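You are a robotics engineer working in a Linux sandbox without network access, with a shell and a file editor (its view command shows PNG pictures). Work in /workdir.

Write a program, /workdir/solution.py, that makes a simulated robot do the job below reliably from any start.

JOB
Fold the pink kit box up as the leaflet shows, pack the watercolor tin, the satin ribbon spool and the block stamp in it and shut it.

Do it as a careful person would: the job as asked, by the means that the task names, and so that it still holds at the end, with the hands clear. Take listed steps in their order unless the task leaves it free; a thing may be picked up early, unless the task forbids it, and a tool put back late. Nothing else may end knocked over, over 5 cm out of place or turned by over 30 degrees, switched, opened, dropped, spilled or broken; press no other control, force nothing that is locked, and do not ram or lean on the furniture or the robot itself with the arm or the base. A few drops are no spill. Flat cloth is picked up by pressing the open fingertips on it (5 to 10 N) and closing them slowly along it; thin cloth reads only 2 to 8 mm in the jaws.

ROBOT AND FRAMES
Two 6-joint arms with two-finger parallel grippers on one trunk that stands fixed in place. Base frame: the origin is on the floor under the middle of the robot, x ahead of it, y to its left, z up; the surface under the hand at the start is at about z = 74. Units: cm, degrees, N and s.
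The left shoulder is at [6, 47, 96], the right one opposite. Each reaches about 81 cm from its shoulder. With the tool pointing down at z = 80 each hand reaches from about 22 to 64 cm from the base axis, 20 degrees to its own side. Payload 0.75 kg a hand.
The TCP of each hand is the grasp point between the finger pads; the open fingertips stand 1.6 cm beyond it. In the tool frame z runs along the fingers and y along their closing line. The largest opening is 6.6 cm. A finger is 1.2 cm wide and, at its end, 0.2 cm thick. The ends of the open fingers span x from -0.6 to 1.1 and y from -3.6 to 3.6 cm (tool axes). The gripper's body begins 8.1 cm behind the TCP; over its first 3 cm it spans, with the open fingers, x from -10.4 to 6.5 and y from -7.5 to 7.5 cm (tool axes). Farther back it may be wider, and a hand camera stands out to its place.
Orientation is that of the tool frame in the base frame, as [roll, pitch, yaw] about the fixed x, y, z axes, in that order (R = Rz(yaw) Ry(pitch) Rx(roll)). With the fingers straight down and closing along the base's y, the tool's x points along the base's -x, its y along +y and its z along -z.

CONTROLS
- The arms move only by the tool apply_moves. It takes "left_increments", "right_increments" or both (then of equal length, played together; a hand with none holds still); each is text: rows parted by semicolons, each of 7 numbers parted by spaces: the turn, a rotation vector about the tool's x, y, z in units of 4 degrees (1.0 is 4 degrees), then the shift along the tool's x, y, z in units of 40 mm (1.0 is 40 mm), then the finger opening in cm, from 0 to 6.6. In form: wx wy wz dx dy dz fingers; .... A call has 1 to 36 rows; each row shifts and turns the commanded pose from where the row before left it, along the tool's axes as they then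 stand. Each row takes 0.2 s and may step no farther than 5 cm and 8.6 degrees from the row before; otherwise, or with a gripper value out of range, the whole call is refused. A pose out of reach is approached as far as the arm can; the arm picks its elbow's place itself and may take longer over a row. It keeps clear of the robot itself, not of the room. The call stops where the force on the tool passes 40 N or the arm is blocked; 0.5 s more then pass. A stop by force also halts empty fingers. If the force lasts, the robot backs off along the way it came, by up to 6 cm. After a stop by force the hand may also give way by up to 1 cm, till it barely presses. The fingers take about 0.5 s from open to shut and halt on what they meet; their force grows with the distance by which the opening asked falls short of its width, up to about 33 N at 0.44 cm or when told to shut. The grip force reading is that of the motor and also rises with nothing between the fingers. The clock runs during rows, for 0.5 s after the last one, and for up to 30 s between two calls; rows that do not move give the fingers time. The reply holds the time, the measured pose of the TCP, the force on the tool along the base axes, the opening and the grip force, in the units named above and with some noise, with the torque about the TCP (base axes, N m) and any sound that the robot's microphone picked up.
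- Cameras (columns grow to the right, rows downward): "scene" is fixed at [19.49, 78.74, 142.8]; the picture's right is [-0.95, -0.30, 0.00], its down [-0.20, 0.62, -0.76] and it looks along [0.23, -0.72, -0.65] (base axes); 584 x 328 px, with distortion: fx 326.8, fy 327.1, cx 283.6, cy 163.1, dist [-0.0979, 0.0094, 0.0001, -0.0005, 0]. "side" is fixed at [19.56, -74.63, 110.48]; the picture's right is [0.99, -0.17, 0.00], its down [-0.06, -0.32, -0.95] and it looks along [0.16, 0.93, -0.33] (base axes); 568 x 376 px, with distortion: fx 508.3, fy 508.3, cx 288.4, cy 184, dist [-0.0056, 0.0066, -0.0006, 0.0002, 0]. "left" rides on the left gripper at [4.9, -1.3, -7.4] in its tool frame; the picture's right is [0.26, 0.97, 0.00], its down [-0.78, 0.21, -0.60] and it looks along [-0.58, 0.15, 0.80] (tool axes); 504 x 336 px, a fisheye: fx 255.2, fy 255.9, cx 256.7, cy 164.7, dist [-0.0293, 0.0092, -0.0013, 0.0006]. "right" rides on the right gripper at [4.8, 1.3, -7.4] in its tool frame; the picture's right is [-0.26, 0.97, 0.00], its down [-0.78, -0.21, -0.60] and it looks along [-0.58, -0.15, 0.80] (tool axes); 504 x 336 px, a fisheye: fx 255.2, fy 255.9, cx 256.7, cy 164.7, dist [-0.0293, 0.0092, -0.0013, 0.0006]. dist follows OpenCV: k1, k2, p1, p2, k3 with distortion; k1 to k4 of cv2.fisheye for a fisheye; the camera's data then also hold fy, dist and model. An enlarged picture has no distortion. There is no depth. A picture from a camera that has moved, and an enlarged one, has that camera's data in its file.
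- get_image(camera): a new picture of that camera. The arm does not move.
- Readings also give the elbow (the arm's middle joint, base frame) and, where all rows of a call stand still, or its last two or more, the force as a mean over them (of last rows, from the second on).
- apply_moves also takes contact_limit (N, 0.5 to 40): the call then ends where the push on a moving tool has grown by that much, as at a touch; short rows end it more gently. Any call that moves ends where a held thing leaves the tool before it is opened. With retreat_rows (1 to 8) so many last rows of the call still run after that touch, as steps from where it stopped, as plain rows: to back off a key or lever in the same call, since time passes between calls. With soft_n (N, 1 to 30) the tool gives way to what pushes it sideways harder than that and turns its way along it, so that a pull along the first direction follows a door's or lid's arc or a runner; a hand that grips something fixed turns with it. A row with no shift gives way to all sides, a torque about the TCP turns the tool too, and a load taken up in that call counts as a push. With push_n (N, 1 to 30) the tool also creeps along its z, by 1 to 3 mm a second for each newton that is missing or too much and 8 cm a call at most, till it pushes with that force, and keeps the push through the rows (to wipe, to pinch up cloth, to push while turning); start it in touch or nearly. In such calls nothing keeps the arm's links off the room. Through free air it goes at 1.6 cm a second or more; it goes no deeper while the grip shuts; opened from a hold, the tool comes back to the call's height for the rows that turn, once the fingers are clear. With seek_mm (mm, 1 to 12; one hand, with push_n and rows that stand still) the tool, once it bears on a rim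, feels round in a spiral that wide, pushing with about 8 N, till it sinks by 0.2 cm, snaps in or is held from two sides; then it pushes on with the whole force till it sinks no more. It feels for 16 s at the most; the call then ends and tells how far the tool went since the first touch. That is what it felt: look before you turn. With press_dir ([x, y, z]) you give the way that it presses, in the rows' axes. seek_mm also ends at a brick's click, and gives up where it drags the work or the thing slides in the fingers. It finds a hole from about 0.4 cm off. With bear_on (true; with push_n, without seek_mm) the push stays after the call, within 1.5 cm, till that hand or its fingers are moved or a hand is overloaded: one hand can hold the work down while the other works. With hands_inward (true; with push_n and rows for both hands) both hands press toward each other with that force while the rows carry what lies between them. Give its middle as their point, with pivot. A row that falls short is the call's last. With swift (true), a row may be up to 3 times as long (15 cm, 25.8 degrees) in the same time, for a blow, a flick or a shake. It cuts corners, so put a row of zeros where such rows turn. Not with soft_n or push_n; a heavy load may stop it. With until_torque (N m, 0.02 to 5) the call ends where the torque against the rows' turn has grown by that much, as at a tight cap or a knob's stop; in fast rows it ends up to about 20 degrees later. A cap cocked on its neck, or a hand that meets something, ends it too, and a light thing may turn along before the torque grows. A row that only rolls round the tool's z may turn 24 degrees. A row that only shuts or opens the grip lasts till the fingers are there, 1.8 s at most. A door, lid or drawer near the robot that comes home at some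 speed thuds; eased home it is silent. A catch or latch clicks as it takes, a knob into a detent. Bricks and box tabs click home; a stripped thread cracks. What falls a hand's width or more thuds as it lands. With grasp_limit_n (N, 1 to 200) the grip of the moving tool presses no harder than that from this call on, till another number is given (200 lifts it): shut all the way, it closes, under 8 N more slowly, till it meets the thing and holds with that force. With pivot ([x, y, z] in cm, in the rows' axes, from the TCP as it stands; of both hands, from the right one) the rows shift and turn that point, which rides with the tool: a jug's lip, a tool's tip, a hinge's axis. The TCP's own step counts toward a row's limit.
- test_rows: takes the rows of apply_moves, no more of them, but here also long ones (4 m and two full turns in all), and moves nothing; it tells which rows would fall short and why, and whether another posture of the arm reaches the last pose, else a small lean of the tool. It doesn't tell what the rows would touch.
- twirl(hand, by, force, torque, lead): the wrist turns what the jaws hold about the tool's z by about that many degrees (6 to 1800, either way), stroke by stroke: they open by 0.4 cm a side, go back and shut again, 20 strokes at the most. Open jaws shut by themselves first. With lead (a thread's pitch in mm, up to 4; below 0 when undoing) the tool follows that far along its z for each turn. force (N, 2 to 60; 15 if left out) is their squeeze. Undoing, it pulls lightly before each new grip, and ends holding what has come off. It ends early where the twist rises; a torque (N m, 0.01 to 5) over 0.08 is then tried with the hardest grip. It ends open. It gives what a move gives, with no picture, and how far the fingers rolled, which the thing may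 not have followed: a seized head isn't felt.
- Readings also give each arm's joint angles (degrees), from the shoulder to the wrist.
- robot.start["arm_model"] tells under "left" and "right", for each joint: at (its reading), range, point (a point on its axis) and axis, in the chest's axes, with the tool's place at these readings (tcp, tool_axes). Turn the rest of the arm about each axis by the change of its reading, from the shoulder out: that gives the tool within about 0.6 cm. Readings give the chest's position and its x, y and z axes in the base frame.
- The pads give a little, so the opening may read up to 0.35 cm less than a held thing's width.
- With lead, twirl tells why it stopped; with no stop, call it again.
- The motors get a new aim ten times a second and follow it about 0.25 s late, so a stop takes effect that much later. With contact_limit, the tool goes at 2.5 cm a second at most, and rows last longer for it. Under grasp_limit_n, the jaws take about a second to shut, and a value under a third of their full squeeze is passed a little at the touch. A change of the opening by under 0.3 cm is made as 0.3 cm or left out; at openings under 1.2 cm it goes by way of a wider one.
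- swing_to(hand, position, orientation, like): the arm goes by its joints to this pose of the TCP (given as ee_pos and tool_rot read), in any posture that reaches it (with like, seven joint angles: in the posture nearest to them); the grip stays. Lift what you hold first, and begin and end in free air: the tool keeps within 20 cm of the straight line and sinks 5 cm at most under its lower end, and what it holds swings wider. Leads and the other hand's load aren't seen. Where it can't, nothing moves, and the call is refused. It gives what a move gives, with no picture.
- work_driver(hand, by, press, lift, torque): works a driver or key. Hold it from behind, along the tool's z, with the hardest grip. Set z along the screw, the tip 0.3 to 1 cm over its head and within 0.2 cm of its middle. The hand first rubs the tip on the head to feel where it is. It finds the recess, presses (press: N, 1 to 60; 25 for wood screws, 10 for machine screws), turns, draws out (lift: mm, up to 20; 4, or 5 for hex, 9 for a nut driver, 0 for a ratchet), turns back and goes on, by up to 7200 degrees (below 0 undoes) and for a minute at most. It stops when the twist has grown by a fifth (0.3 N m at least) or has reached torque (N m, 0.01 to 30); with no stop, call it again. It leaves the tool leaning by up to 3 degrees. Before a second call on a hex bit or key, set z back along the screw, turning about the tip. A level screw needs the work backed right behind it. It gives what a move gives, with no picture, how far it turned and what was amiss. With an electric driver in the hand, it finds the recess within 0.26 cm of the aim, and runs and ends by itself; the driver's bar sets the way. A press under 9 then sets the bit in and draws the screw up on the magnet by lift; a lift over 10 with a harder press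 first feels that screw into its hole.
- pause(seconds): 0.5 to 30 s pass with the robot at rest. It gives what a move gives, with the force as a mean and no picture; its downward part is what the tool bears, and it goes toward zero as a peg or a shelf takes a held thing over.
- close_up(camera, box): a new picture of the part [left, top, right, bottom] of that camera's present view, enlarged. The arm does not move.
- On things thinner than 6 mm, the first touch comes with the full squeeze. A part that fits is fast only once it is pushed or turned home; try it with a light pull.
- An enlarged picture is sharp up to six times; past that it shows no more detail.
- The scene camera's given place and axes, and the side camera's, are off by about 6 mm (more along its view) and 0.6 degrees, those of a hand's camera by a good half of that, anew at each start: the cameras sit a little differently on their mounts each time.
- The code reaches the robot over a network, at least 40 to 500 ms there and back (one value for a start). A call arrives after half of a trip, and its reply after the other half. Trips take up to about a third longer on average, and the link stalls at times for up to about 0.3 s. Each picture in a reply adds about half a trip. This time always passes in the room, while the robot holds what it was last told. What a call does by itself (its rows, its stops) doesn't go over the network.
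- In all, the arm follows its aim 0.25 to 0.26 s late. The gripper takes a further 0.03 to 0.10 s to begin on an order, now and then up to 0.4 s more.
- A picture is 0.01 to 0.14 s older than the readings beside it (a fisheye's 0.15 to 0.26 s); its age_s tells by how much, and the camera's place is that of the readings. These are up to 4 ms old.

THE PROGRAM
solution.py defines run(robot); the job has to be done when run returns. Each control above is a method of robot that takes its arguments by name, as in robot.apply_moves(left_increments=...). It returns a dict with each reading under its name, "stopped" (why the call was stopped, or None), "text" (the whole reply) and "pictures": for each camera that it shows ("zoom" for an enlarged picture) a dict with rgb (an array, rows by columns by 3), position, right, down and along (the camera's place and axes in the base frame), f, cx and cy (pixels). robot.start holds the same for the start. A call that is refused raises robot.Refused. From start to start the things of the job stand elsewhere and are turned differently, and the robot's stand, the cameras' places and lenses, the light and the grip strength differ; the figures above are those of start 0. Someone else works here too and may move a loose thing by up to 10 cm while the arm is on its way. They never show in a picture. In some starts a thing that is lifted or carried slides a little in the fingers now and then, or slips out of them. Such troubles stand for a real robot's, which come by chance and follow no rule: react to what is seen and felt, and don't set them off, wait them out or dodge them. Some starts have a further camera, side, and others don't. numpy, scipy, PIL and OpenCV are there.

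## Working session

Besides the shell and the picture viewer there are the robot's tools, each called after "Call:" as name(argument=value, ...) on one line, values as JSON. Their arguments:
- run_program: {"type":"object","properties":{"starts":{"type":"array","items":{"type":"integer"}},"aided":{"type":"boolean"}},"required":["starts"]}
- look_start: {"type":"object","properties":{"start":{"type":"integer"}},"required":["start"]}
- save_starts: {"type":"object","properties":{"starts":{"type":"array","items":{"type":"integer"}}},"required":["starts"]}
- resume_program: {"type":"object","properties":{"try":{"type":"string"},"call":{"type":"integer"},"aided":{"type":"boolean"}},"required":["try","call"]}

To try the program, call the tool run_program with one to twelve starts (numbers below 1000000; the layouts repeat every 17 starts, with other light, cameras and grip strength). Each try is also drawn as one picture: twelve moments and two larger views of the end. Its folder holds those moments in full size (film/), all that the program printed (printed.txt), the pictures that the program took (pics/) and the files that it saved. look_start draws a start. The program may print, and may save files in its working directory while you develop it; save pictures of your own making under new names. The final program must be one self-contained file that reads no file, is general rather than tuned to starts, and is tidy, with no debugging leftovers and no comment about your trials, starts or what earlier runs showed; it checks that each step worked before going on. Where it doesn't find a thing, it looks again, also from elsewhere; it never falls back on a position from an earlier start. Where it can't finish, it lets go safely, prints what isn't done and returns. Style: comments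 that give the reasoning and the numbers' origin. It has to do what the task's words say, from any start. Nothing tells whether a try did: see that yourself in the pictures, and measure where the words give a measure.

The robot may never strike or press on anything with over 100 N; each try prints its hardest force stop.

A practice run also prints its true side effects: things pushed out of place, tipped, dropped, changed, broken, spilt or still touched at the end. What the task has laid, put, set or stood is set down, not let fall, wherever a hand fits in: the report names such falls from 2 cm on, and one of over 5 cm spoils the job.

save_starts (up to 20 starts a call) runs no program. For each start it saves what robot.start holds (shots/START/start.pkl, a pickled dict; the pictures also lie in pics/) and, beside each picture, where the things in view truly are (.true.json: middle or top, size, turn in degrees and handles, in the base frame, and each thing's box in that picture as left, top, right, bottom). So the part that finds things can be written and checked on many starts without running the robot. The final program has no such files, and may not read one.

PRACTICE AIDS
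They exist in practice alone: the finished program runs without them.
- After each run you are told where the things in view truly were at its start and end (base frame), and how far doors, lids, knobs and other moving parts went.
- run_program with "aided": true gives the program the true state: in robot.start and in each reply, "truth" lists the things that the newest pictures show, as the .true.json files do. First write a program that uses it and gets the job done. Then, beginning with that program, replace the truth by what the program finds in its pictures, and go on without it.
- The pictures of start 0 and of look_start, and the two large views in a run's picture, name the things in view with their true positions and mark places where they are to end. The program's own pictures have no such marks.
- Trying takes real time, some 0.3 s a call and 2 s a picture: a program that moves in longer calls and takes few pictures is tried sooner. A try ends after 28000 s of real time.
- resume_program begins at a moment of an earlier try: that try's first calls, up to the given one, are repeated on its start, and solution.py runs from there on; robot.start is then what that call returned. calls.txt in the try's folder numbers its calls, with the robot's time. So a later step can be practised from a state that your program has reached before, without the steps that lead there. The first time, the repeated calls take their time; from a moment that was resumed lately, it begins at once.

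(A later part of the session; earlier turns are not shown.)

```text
truly, parts that move: pink kit box left side turns from 90 (shut) to 0 (open) degrees: -0 at the start, -0 to 159.8 on the way, 90.6 at the end; pink kit box left front ear turns from 90 (shut) to 0 (open) degrees: -0 at the start, -73.8 to 153.3 on the way, 89.6 at the end; pink kit box left back ear turns from 90 (shut) to 0 (open) degrees: 0 at the start, -73.8 to 153.9 on the way, 89.5 at the end; pink kit box front wall turns from 90 (shut) to 0 (open) degrees: -0 at the start, -0.1 to 90.5 on the way, 89.6 at the end; pink kit box inner wall turns from 90 (shut) to 0 (open) degrees: -0 at the start, -0 to 109.6 on the way, 89.3 at the end; pink kit box wall top turns from 90 (shut) to 0 (open) degrees: -0 at the start, -0 to 97.2 on the way, 90.1 at the end; pink kit box back wall turns from 90 (shut) to 0 (open) degrees: -0 at the start, -1.9 to 90.4 on the way, 88 at the end; pink kit box left lid wing turns from 90 (shut) to 0 (open) degrees: 0 at the start, 0 to 162.8 on the way, 96.1 at the end
Trouble: a move was stopped: stopped in row 7 (right hand): the force on the tool passed its limit at 40 N (the readings are from after the stop); the commanded pose is now the measured one
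The box is packed and shut.

start 291: the program ran to its end; ended at 992 s after 464 calls; force stops 0; side effects: none; picture: runs/100_start291/film.png
truly, at the start (base frame, cm): pink kit box middle [40.9, 20.8, 74.1], turned 12.0 degrees; watercolor tin middle [52.5, -16.2, 74.8], turned -168.0 degrees; pink kit box inside top [40.9, 21.0, 74.3], turned 12.0 degrees; satin ribbon spool middle [45.8, -6.5, 74.8], turned 116.0 degrees; block stamp middle [63.5, 11.0, 74.8], turned -95.0 degrees; pink kit box back wall middle [38.8, 31.4, 74.1], turned to -0.0 degrees (shut 90.0, open 0.0); pink kit box right side middle [52.5, 23.2, 74.1], turned to -0.0 degrees (shut 90.0, open 0.0); pink kit box right back ear middle [50.4, 33.2, 74.1], turned to 0.0 degrees (shut 90.0, open 0.0); pink kit box inner wall middle [44.5, 3.4, 74.1], turned to -0.0 degrees (shut 90.0, open 0.0); pink kit box front wall middle [43.1, 10.2, 74.1], turned to -0.0 degrees (shut 90.0, open 0.0); pink kit box left front ear middle [31.4, 8.4, 74.1], turned to -0.0 degrees (shut 90.0, open 0.0); pink kit box right front ear middle [54.5, 13.1, 74.1], turned to -0.0 degrees (shut 90.0, open 0.0); pink kit box left side middle [29.3, 18.4, 74.1], turned to -0.0 degrees (shut 90.0, open 0.0); pink kit box wall top middle [43.8, 6.8, 74.1], turned to -0.0 degrees (shut 90.0, open 0.0); pink kit box left back ear middle [27.3, 28.5, 74.1], turned to 0.0 degrees (shut 90.0, open 0.0); pink kit box lid middle [36.7, 41.5, 74.1], turned to -0.0 degrees (shut 90.0, open 0.0)
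truly, at the end (base frame, cm): pink kit box middle [39.1, -3.7, 74.1], turned 0.0 degrees; watercolor tin middle [36.5, -3.7, 75.1], turned -89.0 degrees; pink kit box inside top [39.1, -3.5, 74.3], turned 0.0 degrees; satin ribbon spool middle [41.9, 0.0, 75.1], turned -173.0 degrees; block stamp middle [42.3, -6.4, 75.1], turned -89.0 degrees; pink kit box wall top middle [39.2, -11.0, 80.5], turned to 88.2 degrees (shut 90.0, open 0.0); pink kit box left front ear middle [33.5, -11.0, 77.3], turned to 89.6 degrees (shut 90.0, open 0.0); pink kit box front wall middle [39.2, -11.3, 77.3], turned to 89.6 degrees (shut 90.0, open 0.0); pink kit box inner wall middle [39.2, -10.6, 77.4], turned to 91.2 degrees (shut 90.0, open 0.0); pink kit box lid flap middle [39.2, -10.2, 77.7], turned to 87.6 degrees (shut 90.0, open 0.0); pink kit box right front ear middle [44.8, -11.0, 77.2], turned to 89.6 degrees (shut 90.0, open 0.0); pink kit box lid middle [39.1, -3.0, 80.4], turned to 92.3 degrees (shut 90.0, open 0.0); pink kit box left lid wing middle [31.2, -3.3, 78.0], turned to 95.4 degrees (shut 90.0, open 0.0); pink kit box left side middle [30.5, -3.7, 77.3], turned to 90.6 degrees (shut 90.0, open 0.0); pink kit box right lid wing middle [47.1, -3.2, 78.0], turned to 95.9 degrees (shut 90.0, open 0.0); pink kit box right side middle [47.7, -3.6, 77.3], turned to 91.2 degrees (shut 90.0, open 0.0)
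truly, parts that move: pink kit box back wall turns from 90 (shut) to 0 (open) degrees: -0 at the start, -1.9 to 90.4 on the way, 88 at the end; pink kit box right side turns from 90 (shut) to 0 (open) degrees: -0 at the start, -0 to 160.7 on the way, 91.2 at the end; pink kit box right back ear turns from 90 (shut) to 0 (open) degrees: 0 at the start, -76 to 153.3 on the way, 89.5 at the end; pink kit box inner wall turns from 90 (shut) to 0 (open) degrees: -0 at the start, -0 to 110.4 on the way, 91.2 at the end; pink kit box front wall turns from 90 (shut) to 0 (open) degrees: -0 at the start, -0.1 to 90.5 on the way, 89.6 at the end; pink kit box left front ear turns from 90 (shut) to 0 (open) degrees: -0 at the start, -73.6 to 154.2 on the way, 89.6 at the end; pink kit box right front ear turns from 90 (shut) to 0 (open) degrees: -0 at the start, -76.9 to 152.3 on the way, 89.6 at the end; pink kit box left side turns from 90 (shut) to 0 (open) degrees: -0 at the start, -0.1 to 159.7 on the way, 90.6 at the end
The box is packed and shut.
```

```bash
cd /workdir; ls runs/100_start280 runs/100_start280/film; grep -n -i "stop" runs/100_start280/calls.txt | cut -c1-260 | head; grep -n -i "stop" runs/100_start279/calls.txt runs/100_start287/calls.txt | cut -c1-300 | head
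```

```text
runs/100_start280:
calls.txt
film
film.png
pics
printed.txt
solution.py

runs/100_start280/film:
00_0s.png
01_23s.png
02_49s.png
03_90s.png
04_116s.png
05_154s.png
06_206s.png
07_260s.png
08_334s.png
09_421s.png
10_535s.png
11_657s.png
```

View /workdir/runs/100_start280/film.png

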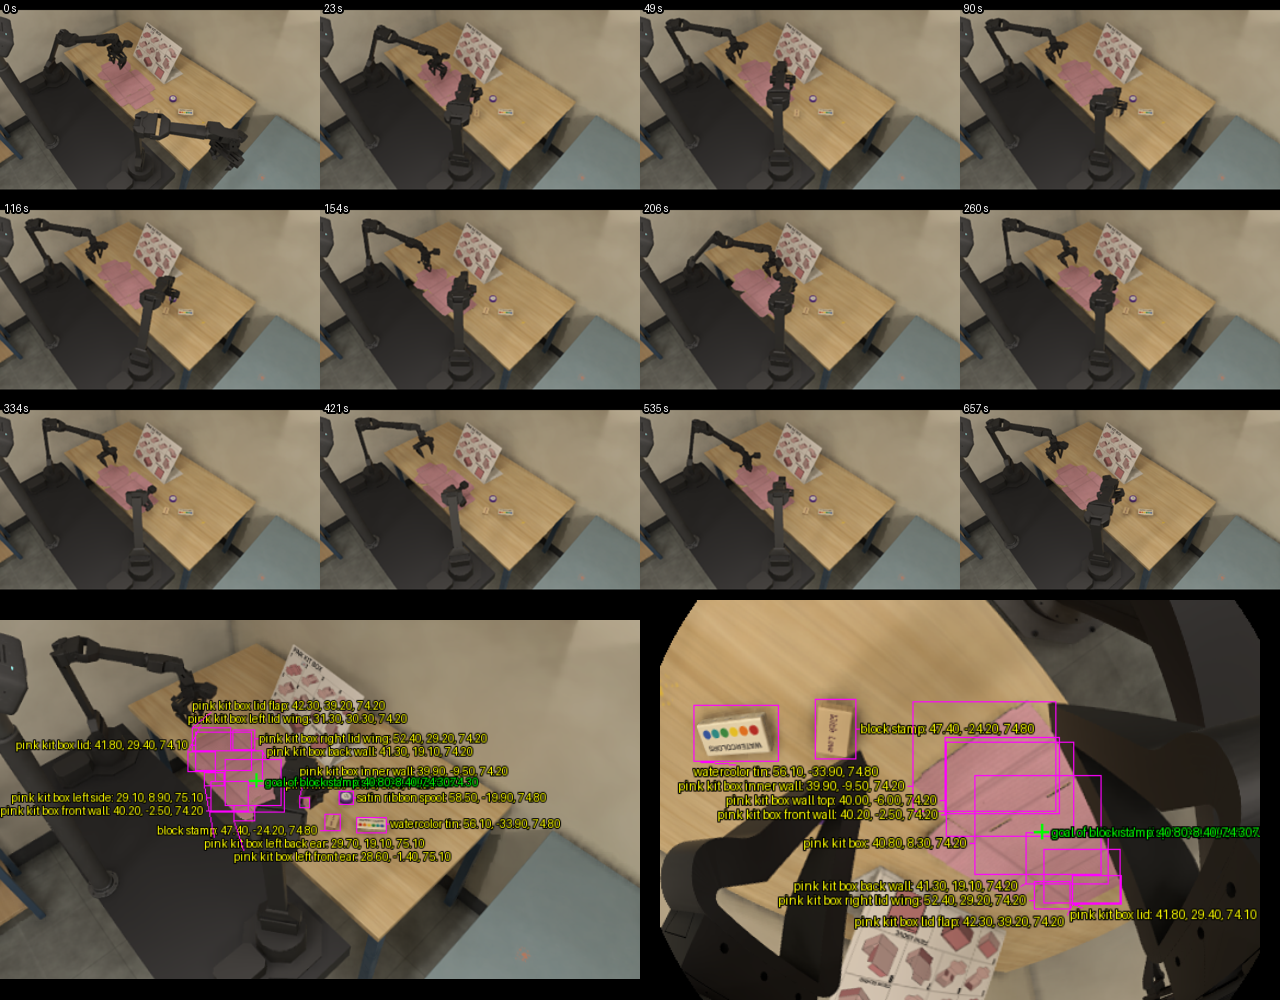

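```bash
cd /workdir; cat src/f_fold.py
```

```text
# ---------------------------------------------------------------- folding

REACH = {"side": 6.23, "wing": 5.43, "inner": 5.98}       # from hinge to free edge
FORK = 6.0      # the opening at which one fingertip is on the lid and the other behind the back wall
SHOULDER_WAY = {"left": Y, "right": -Y}


def kind(name):
    return name.rstrip("LR")


def set_after(fold):
    """The angle that a crease keeps after it has been held at this one for some seconds. The share is
    that of this board; a right angle thus takes a fold of 154 degrees."""
    return 0.585 * fold


class Folder(Watcher):
    def __init__(self, robot):
        super().__init__(robot)
        self.tries = Counter()      # how often each fold has been tried

    def at(self, point, z, y, finger=0.0):
        """hand(), with the point and the directions in the box frame."""
        return self.track.box @ hand(vec(*point), z, y, finger)

    def along(self, direction):
        return self.track.box[:3, :3] @ direction

    def hinge_of(self, name, shift):
        """A point on a hinge whose parent lies flat, and the way out from it (box frame)."""
        p = PANELS[name]
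        return p.hinge + shift * np.abs(p.axis), np.cross(Z, p.axis)

    def come_to(self, *aims):
        """Hands come to their poses, (arm, pose, opening) each, and see that the box is still there."""
        before = self.track.box
        self.play(*[Path(arm).over(pose, 10, gap=gap).wait(1) for arm, pose, gap in aims])
        self.see(*[aim[0] for aim in aims])
        if gap_between(before, self.track.box)[0] > 1.5:
            raise Trouble("the box has been moved")

    def hold(self, arm, spot, lean, force=15.0):
        """Shut fingertips press the board on the table."""
        def pose(up=0.0):
            return self.at((*spot, HALF + up), leaning(lean, SHOULDER_WAY[arm.side]), -self.closing(arm))
        self.come_to((arm, pose(3), 0))
        self.play(Path(arm).to(pose(0.3), 4).wait(1))
        self.play(Path(arm).to(pose(), 1.5).to(pose(), push=-force * Z, rows=3).wait(1), free=False)

    def closing(self, arm):
        """The closing line across the box that has the hand's camera look toward its middle."""
        return X if arm.side == "left" else -X

    def insist(self, arm, pose, way, tries=5):
        """The soft arm falls short against a load: aim on by as much as is missing along way."""
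        for _ in range(tries):
            missing = np.dot(apply(pose, TIP) - apply(arm.true(), TIP), way)
            self.note("insist", None, missing)
            if missing < 0.1:
                break
            p = Path(arm)
            p.pose = shifted(p.pose, min(missing, 0.6) * way)
            self.play(p.wait(2), free=False)

    def let_go(self, arm, height=10.0):
        p = Path(arm).to(arm.wish, rows=2)
        self.play(p.by(max(TABLE_Z + height - apply(p.pose, TIP)[2], 0) * Z))

    def pressing(self, arm, start, end):
        """The easiest pose in which shut fingertips press at start and can go on to end; or None."""
        way, _ = arm.way_to(start)
        poses = [hand(start, leaning(lean, -way), np.cross(Z, way)) for lean in (10, 20, 30, 40, 45, 50)]
        costs = [arm.strain(T) + arm.strain(shifted(T, end - start)) for T in poses]
        return poses[np.argmin(costs)] if min(costs) < np.inf else None

    def slide(self, goal, spots):
        """Fingertips press on the blank, each hand's at its spot, and draw it over the table to goal."""
        start = self.track.box
        poses = {arm: self.pressing(arm, apply(start, spot), apply(goal, spot)) for arm, spot in spots.items()}

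        def pose(arm, s, up=0.0):
            return shifted(poses[arm], apply(blend(start, goal, s), spots[arm]) - apply(start, spots[arm]) + up * Z)
        self.come_to(*[(arm, pose(arm, 0, 3), 0) for arm in spots])
        self.play(*[Path(arm).to(pose(arm, 0, 0.3), 4).wait(1) for arm in spots])
        paths = [Path(arm).to(pose(arm, 0), 1.5).to(pose(arm, 0), push=-7 * Z, rows=3) for arm in spots]
        cm, deg = gap_between(start, goal)
        for s in np.linspace(0, 1, int(cm + 0.4 * deg) + 3):
            for p in paths:
                way = unit(pose(p.arm, s + 0.01)[:3, 3] - pose(p.arm, s)[:3, 3])
                p.to(pose(p.arm, s), 100, push=3 * way - 7 * Z)
        self.play(*[p.wait(2).to(p.pose, rows=2).by(10 * Z).grip(OPEN, 3) for p in paths])
        self.track.place_box(goal, 1, 3)

    def pinch_up(self, arm, name, shift, lean, y, roll):
        """Lifts a flat panel. The outer fingertip slides over the table till it pushes the free edge,
        which leaves the inner one just behind the crease. That presses down, the fingers take the
        panel by its width, and the hand rolls about the crease. The grip is light, since a pad that is
        squeezed in by as much as the board is thick jumps over the edge; so the hand also draws
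        inward, which keeps the outer pad on the edge."""
        hinge, out = self.hinge_of(name, shift)
        s, length, axis = np.sign(np.dot(y, out)), REACH[kind(name)], PANELS[name].axis
        span = min(length + 0.37, OPEN)
        outer, inner, inward = TIP + s * span / 2 * Y, TIP - s * span / 2 * Y, -self.along(out)

        def at_edge(clear, up=0.0, tilt=5.0):
            edge = hinge + (length + clear) * out + (up - HALF) * Z
            return self.track.box @ turn_about(edge, axis, -tilt) @ hand(edge, lean, y, s * span / 2)

        def tip():      # how far the outer one is from the edge, and above the table
            off = apply(arm.true(), outer) - apply(at_edge(0), outer)
            self.note("tip", None, -np.dot(off, inward), off[2])
            return -np.dot(off, inward), off[2]

        def rolled(angle, gap=span - 0.1):
            return turn_about(apply(flat, inner), self.along(axis), angle) @ flat @ frame(p=-s * (span - gap) / 2 * Y)
        self.come_to((arm, at_edge(1.2, 2.5), span))
        for low in (0.05, 0.2, 0.35):
            # A joint that turns back shifts the tip by more than the board is thick, so the approach is shallow.
            self.play(Path(arm).to(at_edge(1.6, 0.8), 5).to(at_edge(1.1, 0.5), 2).wait(1))
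            self.play(Path(arm).to(at_edge(0.6, 0.3), 2).wait(1))
            p = Path(arm).to(at_edge(0.3, 0.05 - low), 2)
            for clear in (-0.5, -0.9, -1.3, -1.7):      # a tip that rubs on the table stays behind
                self.play(p.to(at_edge(clear, -low), 2, push=(1 - clear) * inward - Z, at=outer).wait(1), free=False)
                p = Path(arm)
                if tip()[0] < -0.25:
                    break
            if tip()[1] < 0.2:
                break
            self.play(Path(arm).to(at_edge(clear, 1)))
            self.see(arm)
        # Both tips bear at 2.3 degrees: the board's thickness over the span. Near the shoulder the
        # joints' friction adds so much to the force that is read, that a harder press would be stopped.
        flat = at_edge(tip()[0] - 0.2, tilt=2.3)
        press = 2 * inward - np.interp(arm.way_to(flat[:3, 3])[1], (45, 58), (12, 16)) * Z
        p = Path(arm).to(flat, push=2 * inward - 2 * Z, at=outer, rows=3).to(flat, push=press, at=inner, rows=4)
        self.play(p.wait(1), free=False)
        p = Path(arm).grip(length - 0.8).to(rolled(0), push=press + 1.5 * inward, at=inner, rows=3).wait(3)
        limit, first_step = ((9, 1), (7, 5), (7, 1), (5, 5))[self.tries[name] % 4]      # N, degrees a row
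        for angle in np.r_[first_step:10:first_step, np.linspace(10, roll, int(roll / 5) - 1)]:
            p.to(rolled(angle), push=press + 1.5 * inward, at=inner)
        self.play(p.wait(12), free=False, grasp_limit_n=limit)
        self.note("pinch", name, arm.opening)
        p = Path(arm).grip(OPEN).to(rolled(roll, OPEN), rows=3).wait(1)
        self.play(p.by(3 * Z).to(shifted(rolled(0, OPEN), 7 * Z)), grasp_limit_n=200)
        self.track.expect_fold(name, 18, 3)

    def fold_over(self, arm, name, shift, lean, y, fold, hold=35):
        """The outer finger takes a raised panel by its edge and carries it round to the angle fold.

        A wing is so far from the holding hand that a level push would turn the box. There the pad
        is tilted over the edge and bears down on it, so that the lid's friction on the table holds.
        Once the other wing stands, the hand comes upright sooner, or its rail would push that back.
        """
        hinge, out = self.hinge_of(name, shift)
        s, length, wing = np.sign(np.dot(y, out)), REACH[kind(name)], kind(name) == "wing"
        start, rest = self.track.angles[name], set_after(fold)
        rises = 100 if self.track.angles["wingL" if name == "wingR" else "wingR"] > 75 else 125

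        def along_panel(angle):
            return rot(PANELS[name].axis, angle) @ out

        def pose(angle, tilted, clear=0.0):
            tilt, gap = (np.interp(angle, (60, 85, rises, 160), (25, 45, 45, 8)), 3) if tilted else (0, OPEN)
            bite = np.interp(angle, (60, 125, 160), (0.9, 1.1, 1.4)) if tilted else 1.4
            tip = length * along_panel(angle) + HALF * along_panel(angle - 90) - bite * along_panel(max(angle, 90 + tilt))
            tip[2] = max(tip[2], -0.05)
            pose = self.at(hinge + tip + clear * out, rot(PANELS[name].axis, tilt) @ lean, y, s * gap / 2)
            return dict(pose=pose, gap=gap, at=TIP + s * gap / 2 * Y)
        first = pose(start, wing, 0.9)
        p = Path(arm).over(first["pose"], 9, gap=first["gap"])
        for angle in np.linspace(start, fold, int((fold - start) / 7) + 2):
            push = -4 * out if angle < 55 and not wing else np.interp(angle, (120, 155), (1.5, 5)) * along_panel(angle + 90)
            push -= np.interp(angle, (65, 85, 125, 150), (0, 6, 5, 0)) * wing * along_panel(angle)
            p.to(**pose(angle, wing), speed=5, push=self.along(push))
        self.play(p, free=False)
        self.insist(arm, p.pose, self.along(along_panel(fold + 90)))
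        self.play(Path(arm).wait(hold), free=False)
        self.note("over", name)
        p = Path(arm).to(**pose(fold, False), rows=4 * wing)
        for angle in np.linspace(fold, rest - 14, 8):
            p.to(**pose(angle, False), speed=8)
        self.play(p.by(4 * Z))
        self.track.expect_fold(name, rest, 4)
        if not wing:        # its ears have met the flat walls on the way, which bent them back
            for end in ("front", "back"):
                self.track.expect_fold(end + "ear" + name[-1], -42, 5)

    def fold_ear(self, arm, name, fold=153.0):
        """The outer finger sweeps the ear round, low and with its upright pad, so that the side wall
        does not tip in. Then it goes outside that wall and backs it while the inner one creases the ear."""
        s, e = (1 if name.endswith("R") else -1), (1 if name.startswith("back") else -1)
        y, lean, height, radius = self.closing(arm), leaning(42 if e > 0 else 33, e * Y), 1.6, 4.3
        tilt = np.tan(np.radians(90 - self.track.angles["side" + name[-1]]))

        def pose(angle, gap, finger, out=0.0):
            c, n = cis(angle)
            out += SIDE_U - radius * n + HALF * c - 0.2 * (finger * c < 0) * finger
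            return self.at((s * out, e * (EAR_V + radius * c + HALF * n + 0.42), height), lean, y, finger * s * y[0] * gap / 2)

        def backed(angle, slack=0.0):
            gap = 2 * HALF + radius * cis(angle)[1] + slack
            return dict(pose=pose(angle, gap, -1), gap=gap)
        start = min(self.track.angles[name], 0) - 12
        wide = 6 * max(tilt, 0) - 2.2 * cis(start)[1]       # the leaning finger must pass the ear's end too
        p = Path(arm).over(pose(start, 3 + wide, 1, wide), 9, gap=3 + wide)
        for angle in np.linspace(start, 98, 14):
            p.to(pose(angle, 3, 1), 5, push=self.along(vec(-s * cis(angle)[0], -e * cis(angle)[1], 0)), gap=3)
        p.to(pose(98, 0.6, 1), gap=0.6, rows=3).wait(2).to(pose(84, 0.6, -1), 3).to(**backed(84, 1.0), rows=6).wait(1)
        arc = [(95, 0.4), (105, 0.1), (115, 0), (125, 0), (135, 0), (145, 0), (fold, 0)]
        for angle, slack in arc:
            p.to(**backed(angle, slack), speed=4, rows=2)
        self.play(p.wait(20), free=False)
        self.note("ear", name, arm.opening)
        p = Path(arm)       # a side wall that is pushed out stays out, so the hand keeps leaning on it
        for angle, slack in [(a, 0) for a, _ in arc[-2::-1]] + [(85, 0), (72, 1.2)]:
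            p.to(**backed(angle, slack), speed=8, push=self.along(-0.7 * s * X * (angle > 90)))
        self.play(p.by(6.5 * Z))
        self.track.expect_fold(name, set_after(fold), 4)

    def raise_front(self, arm, top=72.0):
        """The lower finger hooks under the inner wall's edge and stands the whole front up."""
        lean, bent = leaning(35, -Y), self.track.angles["inner"]

        def pose(front):
            frames = panel_frames(dict(self.track.angles, front=front, rim=0.3 * front, inner=bent + 0.3 * front))
            tip = apply(frames["inner"], (0, -19.0, -HALF))
            edge = apply(frames["inner"], (0, -20.6, -HALF))
            tip[2] = max(min(tip[2], edge[2] - 2.2), -0.05) if front < 35 else tip[2]
            tip[1] = min(tip[1], edge[1] + 0.7 * (edge[2] - tip[2])) if front < 35 else tip[1]
            return self.at(tip, lean, Y, -OPEN / 2)
        p = Path(arm).over(shifted(pose(0), self.along(-2.5 * Y)), 9, gap=OPEN)
        self.play(p.through([pose(f) for f in np.linspace(0, top, 15)], 7).wait(20), free=False)
        self.note("raised", "front")
        self.play(Path(arm).through([pose(f) for f in np.linspace(top, 36, 6)], 8).by(self.along(-5.5 * lean)))
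        for name, angle, sd in (("front", 42, 4), ("rim", 2, 1), ("inner", bent + 2, 2)):
            self.track.expect_fold(name, angle, sd)

    def on(self, name, point, z, x, finger=0.0, **angles):
        """tool() in the frame of a panel, at these fold angles."""
        return self.track.box @ panel_frames(dict(self.track.angles, **angles))[name] @ tool(vec(*point), z, np.cross(z, x), finger)

    def on_inner(self, front, rim, inner, r, clear=0.05):
        """The point of the inner wall's outer face that is r from its crease, at these fold angles."""
        T = panel_frames(dict(self.track.angles, front=front, rim=rim, inner=inner))["inner"]
        return apply(T, (0, -WALL_V - HEIGHT - ROLL - r, -HALF - clear))

    def break_rim(self, arm):
        """The shut fingertips stand the front up and fold the narrow rim over the ears.

        The inner wall's crease is broken already, and the softer for it: under a point it would take
        the whole fold. So the fingers' straight end edge lies across it and holds it at its own angle.
        """
        def pose(front, rim, inner, lean, clear=0.0):
            end = self.on_inner(front, rim, max(inner, a["inner"]), 0.7, clear)
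            return self.track.box @ tool(end - 0.48 * vec(0, *cis(lean)), leaning(lean, -Y), self.closing(arm))
        a = self.track.angles
        first = pose(a["front"], 2, 0, 58, 0.8)
        self.play(Path(arm).by(self.along(-2 * Y)).to(shifted(first, self.along(-3 * Y)), gap=0).to(first, 4).wait(1))
        self.settle(arm)
        p = Path(arm)
        for front in np.linspace(a["front"], 90, 6):
            p.to(pose(front, 3, 0, 58), 4, push=self.along(1.5 * Y))
        for rim, inner, lean, forward, down in ((10, 30, 50, 5, 3), (15, 40, 35, 8, 7), (30, 38, 22, 7, 9),
                                                (50, 30, 10, 4, 11), (70, 20, 0, 2, 12)):
            p.to(pose(90, rim, inner, lean), 2, push=self.along(vec(0, forward, -down)), rows=3).wait(1)
        self.play(p, free=False)
        self.note("punched", "tabs")
        self.insist(arm, p.pose, -Z, tries=2)
        self.play(Path(arm).wait(10), free=False)
        self.note("punched", "tabs")
        p = Path(arm).to(pose(90, 40, 20, 30), rows=5).through([pose(f, 35, 20, 50) for f in np.linspace(90, 45, 5)], 6)
        self.play(p.to(pose(45, 35, 20, 52, 1.5)))
        for name, angle in (("front", 51), ("rim", 36), ("inner", max(a["inner"], 24))):
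            self.track.expect_fold(name, angle, 4)

    def roll_in(self, arm):
        """The far fingertip stands the front up again and rolls the inner wall down over the ears.

        Of two creases in a row, the one that bears more moment takes the whole fold. So the finger
        first pushes just past the rim, which folds that, and only then farther out on the inner wall.
        """
        def pose(front, rim, inner, r, lean, gap=3, clear=0.05):
            return self.at(self.on_inner(front, max(rim, a["rim"]), max(inner, a["inner"]), r, clear), leaning(lean, -Y), Y, gap / 2)
        a = self.track.angles
        first = pose(a["front"], 0, 0, 1.0, 52, clear=1.2)
        p = Path(arm).by(self.along(-2 * Y)).grip(3).to(shifted(first, self.along(-3 * Y))).to(first, 4)
        for front in np.linspace(a["front"], 90, 6):
            p.to(pose(front, 0, a["inner"] + 4, 1.0, 52), 4, push=self.along(1.5 * Y))
        # Lean and opening keep the near fingertip 2 to 4 mm off the front wall, where it would stick.
        for rim, inner, r, lean, gap, forward, down in (
                (55, 32, 1.0, 47, 3, 2, 6), (70, 32, 0.9, 42, 2.6, 0, 8), (85, 33, 0.9, 41, 2.6, -1, 7),
                (92, 35, 1.2, 35, 2.6, -2, 6.5), (92, 40, 2.2, 18, 3.1, -2, 4.5), (90, 50, 3.2, 8, 3.3, -1, 2),
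                (90, 58, 4.5, 0, 3.5, -1, 1)):
            p.to(pose(90, rim, inner, r, lean, gap), 2, push=self.along(vec(0, forward, -down)), gap=gap, rows=3).wait(1)
        self.play(p.to(self.astride(2.9, 1.2), 2, gap=2.9, rows=3), free=False)
        self.note("rolled", "tabs")

    def astride(self, gap, height):
        """The upright hand over the front wall, with the near fingertip on its outer face."""
        return self.at((0, -WALL_V - HALF - 0.05, height), -Z, Y, -gap / 2)

    def work_tabs(self, arm):
        """The tabs meet the floor 2 cm short of their slots and must ride up to get on, so the fingers
        rise as they shut. The slots leave only 1.4 mm of play: the fingers draw the wall down both
        while they squeeze and while they ease."""
        squeezes = [0.8, 0.9]
        for _ in range(5):
            self.play(Path(arm).to(self.astride(1.0, 1.9), 2, gap=squeezes[0], rows=8).wait(2), free=False)
            self.note("squeezed", "tabs")
            p = Path(arm)
            if arm.opening < 1.0:       # the wall has come upright
                squeezes.pop(0)
                p.to(self.astride(1.0, 1.5), 2, push=-12 * Z, rows=4).wait(2).grip(1.2, 3)
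            self.play(p.to(p.pose, gap=2.0, rows=2).to(self.astride(1.6, 0.9), 3, rows=2), free=False)
            self.note("eased", "tabs")
            if not squeezes or "click" in self.heard:
                return

    def press_rim(self, arm):
        pose = self.at((0, -7.0, HEIGHT + 0.25), leaning(15, -Y), Y)
        p = Path(arm).to(self.astride(1.2, 1.2), 3, gap=2.6, rows=2).by(7 * Z)
        self.play(p.to(shifted(pose, 1.5 * Z), gap=0, rows=4).to(shifted(pose, 0.4 * Z), 3).wait(2))
        self.settle(arm)
        self.play(Path(arm).to(shifted(pose, -0.2 * Z), 2, push=-14 * Z, rows=6).wait(3).to(pose, rows=2).by(2 * Z))
        self.note("pressed", "tabs")

    def hold_front(self, arm):
        """The hand takes the double wall and bears down on it."""
        self.come_to((arm, self.at((0, -7.3, 8.5), -Z, Y), 3))
        pose = self.at((0, -7.3, 3.0), -Z, Y)
        self.play(Path(arm).to(shifted(pose, 4.5 * Z), 5).to(pose, 5).wait(1))
        self.settle(arm)
        self.play(Path(arm).grip(0.5, 4).to(pose, push=-8 * Z, rows=3).wait(1), free=False)

    def carry(self, holder, goal):
        """The holding hand slides the box over the table."""
        move = goal @ inv(self.track.box)
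        p = Path(holder).to(holder.wish, rows=2).to(move @ holder.wish, 6, 15).wait(2)
        self.play(p.to(p.pose, push=-8 * Z, rows=3).wait(1), free=False)
        self.track.place_box(goal, 1, 3)

    def on_lid(self, back, lid, r, lean, clear=0.0):
        """The shut fingertips on the lid's outer face, r from its hinge."""
        F = panel_frames(dict(self.track.angles, back=back, lid=lid))["lid"]
        T = tool(apply(F, (0, WALL_V + HEIGHT + r, -HALF - clear)), leaning(lean, Y), X)
        return self.track.box @ shifted(T, -0.48 * abs(T[:3, 0] @ F[:3, 2]) * F[:3, 2])

    def raise_back(self, arm, holder, r, top=86.0):
        """The holding hand tips the box onto its front edge, which lifts the lid off the table;
        the other one goes under its far end, r from the hinge, and stands back wall and lid up."""
        def pose(back, out=0.0):
            return self.on_lid(back, 0.1 * back, r + out, np.interp(back, (10, 50), (50, 62)))
        level = holder.wish
        edge = apply(self.track.box, (0, -WALL_V - HALF, -HALF))
        self.play(Path(arm).over(pose(7, 8), 12, gap=0))
        self.play(Path(holder).to(turn_about(edge, self.along(X), 12) @ level, rows=6), free=False)
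        self.play(Path(arm).to(pose(7), 8).to(pose(14), 8), free=False)
        self.note("hooked", "back")
        self.play(Path(holder).to(level, rows=6).to(level, push=-8 * Z, rows=2), free=False)
        self.play(Path(arm).through([pose(f) for f in np.linspace(14, top, 16)], 10).wait(35), free=False)
        self.note("raised", "back")
        self.play(Path(arm).through([pose(f) for f in np.linspace(top, 25, 10)], 10).to(pose(25, 6)))
        self.track.expect_fold("back", 36, 5)

    def fork(self, back, lid, r, clear=0.0, behind=0.0):
        """The upper fingertip on the lid, r from its hinge, and the lower one behind the back wall."""
        F = panel_frames(dict(self.track.angles, back=back, lid=lid))["lid"]
        tip = apply(F, (0, WALL_V + HEIGHT + r, -HALF - clear))
        lean = min(np.degrees(np.arccos(np.clip((WALL_V + HALF + behind - tip[1]) / FORK, 0, 1))), 62)
        return self.at(tip, leaning(lean, Y), Y, -FORK / 2)

    def shut_lid(self, arm, helper):
        """One hand brings the lid over and backs the box; the other steadies it by the rim and then
        tucks the flap in, whose edge swings 1 cm wide of the front wall unless bent past 101 degrees.
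        Tells whether the wings have gone in: one that lands on its wall stops the lid 2 cm short."""
        def front(v, height):
            return self.at((0, v, height), leaning(57, -Y), Y)

        def on_flap(lid, flap, r, clear=0.0):
            F = panel_frames(dict(self.track.angles, back=90, lid=lid, flap=flap))["flap"]
            return front(*apply(F, (0, WALL_V + HEIGHT + LID_LEN + r, -HALF - clear))[1:])

        def closing(lid, behind=0.0):
            return self.fork(90, lid, np.interp(lid, (58, 90), (5.3, 5.7)), -0.15, behind)
        back, bent = self.track.angles["back"], self.track.angles["flap"]
        rim = front(-7.1, HEIGHT + 0.3)
        self.play(Path(arm).over(self.fork(back - 8, 0, 21), 21, gap=FORK).to(self.fork(back - 8, 0, 12.8), 8),
                  Path(helper).over(shifted(rim, Z), 10, gap=0).wait(1))
        self.play(Path(helper).to(rim, 2).to(rim, push=-7 * Z, rows=3), free=False)
        p = Path(arm).through([self.fork(a, 0, np.interp(a, (62, 90), (12.8, 5.3))) for a in np.linspace(back, 90, 14)], 8)
        self.play(p.through([closing(a, 0.3) for a in np.linspace(0, 60, 13)], 4).wait(15), free=False)
        self.note("lid", "lid", np.linalg.norm(apply(arm.true(), TIP - FORK / 2 * Y) - apply(arm.wish, TIP - FORK / 2 * Y)))
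        if np.linalg.norm(apply(arm.true(), TIP - FORK / 2 * Y) - apply(arm.wish, TIP - FORK / 2 * Y)) > 1.55:
            return False
        p = Path(helper).to(rim, rows=2).to(front(-12.5, 8)).to(front(-12.5, 16)).to(on_flap(56, bent, 3.6, 1.5))
        self.play(p, Path(arm).wait(6).to(closing(60), rows=3), free=False)
        self.note("ready", "lid")
        self.play(Path(helper).through([on_flap(59, a, 3.6) for a in np.linspace(bent, 112, 9)], 4), free=False)
        self.note("tuck", "lid")
        p, q = Path(arm), Path(helper)
        for a in np.linspace(60, 78, 10):
            p.to(closing(a), 100, 100, rows=2)
            q.to(on_flap(a - 1, 112, np.interp(a, (71, 78), (3.6, 2.1))), 100, 100, rows=2)
        self.play(p, q, free=False)
        self.note("tuck", "lid")
        self.play(Path(helper).to(front(-11, 10), 6).to(front(-18, 16)))
        self.note("tuck", "lid")
        self.play(Path(arm).through([closing(a) for a in np.linspace(78, 90, 6)], 3).wait(5), free=False)
        self.note("home", "lid")
        self.press_lid(helper)
        self.play(Path(arm).by(self.along(vec(0, 0.5, 1)), 1).by(8 * Z))
        return True

    def lower_back(self, arm):
        """Shut fingertips push the back wall down onto the table, where it stays."""
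        def pose(back, clear=0.0):
            F = panel_frames(dict(self.track.angles, back=back))["back"]
            return self.at(apply(F, (0, WALL_V + 4.5, HALF + clear)), leaning(28, -Y), self.closing(arm))
        back = self.track.angles["back"]
        p = Path(arm).over(shifted(pose(back, 2), self.along(-4 * Y)), 13, gap=0).through([pose(back, 2)])
        self.play(p.through([pose(a) for a in np.linspace(back, 0, 8)]).wait(10).by(9 * Z))
        self.track.expect_fold("back", 2, 2)

    def press_lid(self, arm):
        """Shut fingertips push the lid down just behind its flap till it is flush; friction holds it."""
        pose = self.at((0, -5.3, HEIGHT + HALF + 0.1), leaning(30, -Y), Y)
        self.play(Path(arm).over(shifted(pose, 3.5 * Z), 13, gap=0).wait(1))
        self.settle(arm)
        self.play(Path(arm).to(shifted(pose, Z), 2).to(pose, 1).wait(2), free=False)
        self.insist(arm, pose, -Z)
        self.play(Path(arm).wait(35), free=False)
        self.note("pressed", "lid", apply(arm.true(), TIP) - apply(pose, TIP))
        self.play(Path(arm).by(2 * Z, 2).by(6 * Z))

    def bend_wing(self, arm, name, fold=112.0):
        """The fingers take a wing by its faces from the lid's far end and turn it about its crease."""
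        s, (c, n) = (1 if name.endswith("R") else -1), cis(15)
        z = -vec(s * n, c, 0)

        def pose(angle, out=0.0):
            return self.on(name, vec(s * 11.8, 24.0, 0) - out * z, z, vec(s * c, -n, 0), **{name: angle})
        start, rest = self.track.angles[name] + 14, 0.53 * fold      # a flat grip is at the wrist's end
        up = 9 * self.on("lid", (0, 0, 0), Z, X)[:3, 2]
        p = Path(arm).by(up).to(shifted(pose(start, 5), up), gap=5).to(pose(start, 5)).to(pose(start), 6).wait(1)
        self.play(p.grip(0, 5).through([pose(a) for a in np.linspace(start, fold, 12)], 8).wait(10), free=False)
        self.note("bent", name, arm.opening)
        self.play(Path(arm).through([pose(a) for a in np.linspace(fold, rest, 6)], 8).grip(3, 3).to(pose(rest, 5), 8))
        self.track.expect_fold(name, rest, 5)

    def bend_flap(self, arm, fold=100.0):
        """The fingers shut on the flap and turn it about its crease while the lid goes down onto
        the table, which is to back it for the wings' hard creasing."""
        def pose(back, angle, out=0.0):
            return self.on("flap", (0, 31.6 + out, 0), -Y, -X, back=back, lid=0, flap=angle)
        back = self.track.angles["back"]
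        p = Path(arm)
        p.to(p.pose @ frame(p=-5 * Z)).to(pose(back, 0, 5), gap=OPEN).to(pose(back, 0), 6).wait(1).grip(0, 6)
        self.play(p.through([pose(max(back * (1 - a / 78), 0.3), a) for a in np.linspace(0, fold, 16)], 8).wait(30), free=False)
        self.note("bent", "flap", arm.opening)
        rest = set_after(fold)
        p = Path(arm).through([pose(0.3, a) for a in np.linspace(fold, rest, 6)], 8)
        self.play(p.grip(3, 3).to(pose(0.3, rest, out=7), 8))
        for name, angle in (("back", 2), ("lid", 0), ("flap", rest)):
            self.track.expect_fold(name, angle, 5)

    def note(self, *words):
        pass
```

```bash
cd /workdir; head -5 runs/100_start280/calls.txt | cut -c1-300; wc -l runs/100_start280/calls.txt; sed -n 120,260p runs/100_start280/calls.txt | cut -c1-130 | grep -v -E "get_image|close_up"
```

```text
1 7.9 s apply_moves
2 8.3 s close_up
3 8.8 s close_up
4 9.3 s get_image
5 9.7 s get_image
376 runs/100_start280/calls.txt
123 212.7 s apply_moves
124 216.1 s apply_moves
129 220.2 s apply_moves
130 226.2 s apply_moves
135 231.5 s apply_moves
136 235.4 s apply_moves
140 239.0 s apply_moves
141 240.4 s apply_moves
142 242.5 s apply_moves
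143 245.0 s apply_moves
144 251.2 s apply_moves
145 254.5 s apply_moves
149 260.3 s apply_moves
150 265.2 s apply_moves
154 268.9 s apply_moves
155 270.3 s apply_moves
156 272.4 s apply_moves
157 273.8 s apply_moves
158 275.0 s apply_moves
159 276.0 s apply_moves
163 279.8 s apply_moves
164 281.2 s apply_moves
165 283.2 s apply_moves
166 284.4 s apply_moves
167 285.9 s apply_moves
168 288.5 s apply_moves
169 291.2 s apply_moves
170 293.5 s apply_moves
171 297.8 s apply_moves
176 316.4 s apply_moves
177 320.5 s apply_moves
181 324.0 s apply_moves
182 325.4 s apply_moves
183 327.4 s apply_moves
184 328.6 s apply_moves
185 329.7 s apply_moves
189 333.5 s apply_moves
190 334.9 s apply_moves
191 337.0 s apply_moves
192 338.4 s apply_moves
193 339.5 s apply_moves
197 343.1 s apply_moves
198 344.5 s apply_moves
199 346.5 s apply_moves
200 347.9 s apply_moves
201 350.7 s apply_moves
202 353.4 s apply_moves
203 355.6 s apply_moves
204 360.0 s apply_moves
209 377.8 s apply_moves
210 381.9 s apply_moves
214 385.4 s apply_moves
215 386.9 s apply_moves
216 388.9 s apply_moves
217 390.3 s apply_moves
218 391.3 s apply_moves
222 394.8 s apply_moves
223 396.2 s apply_moves
224 398.2 s apply_moves
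225 399.6 s apply_moves
226 401.0 s apply_moves
227 402.0 s apply_moves
231 405.6 s apply_moves
232 407.0 s apply_moves
233 409.1 s apply_moves
234 410.6 s apply_moves
235 411.8 s apply_moves
236 412.9 s apply_moves
240 417.1 s apply_moves
241 418.6 s apply_moves
242 421.3 s apply_moves
243 424.1 s apply_moves
244 426.3 s apply_moves
245 430.6 s apply_moves
250 449.7 s apply_moves
255 453.7 s apply_moves
256 460.2 s apply_moves
```

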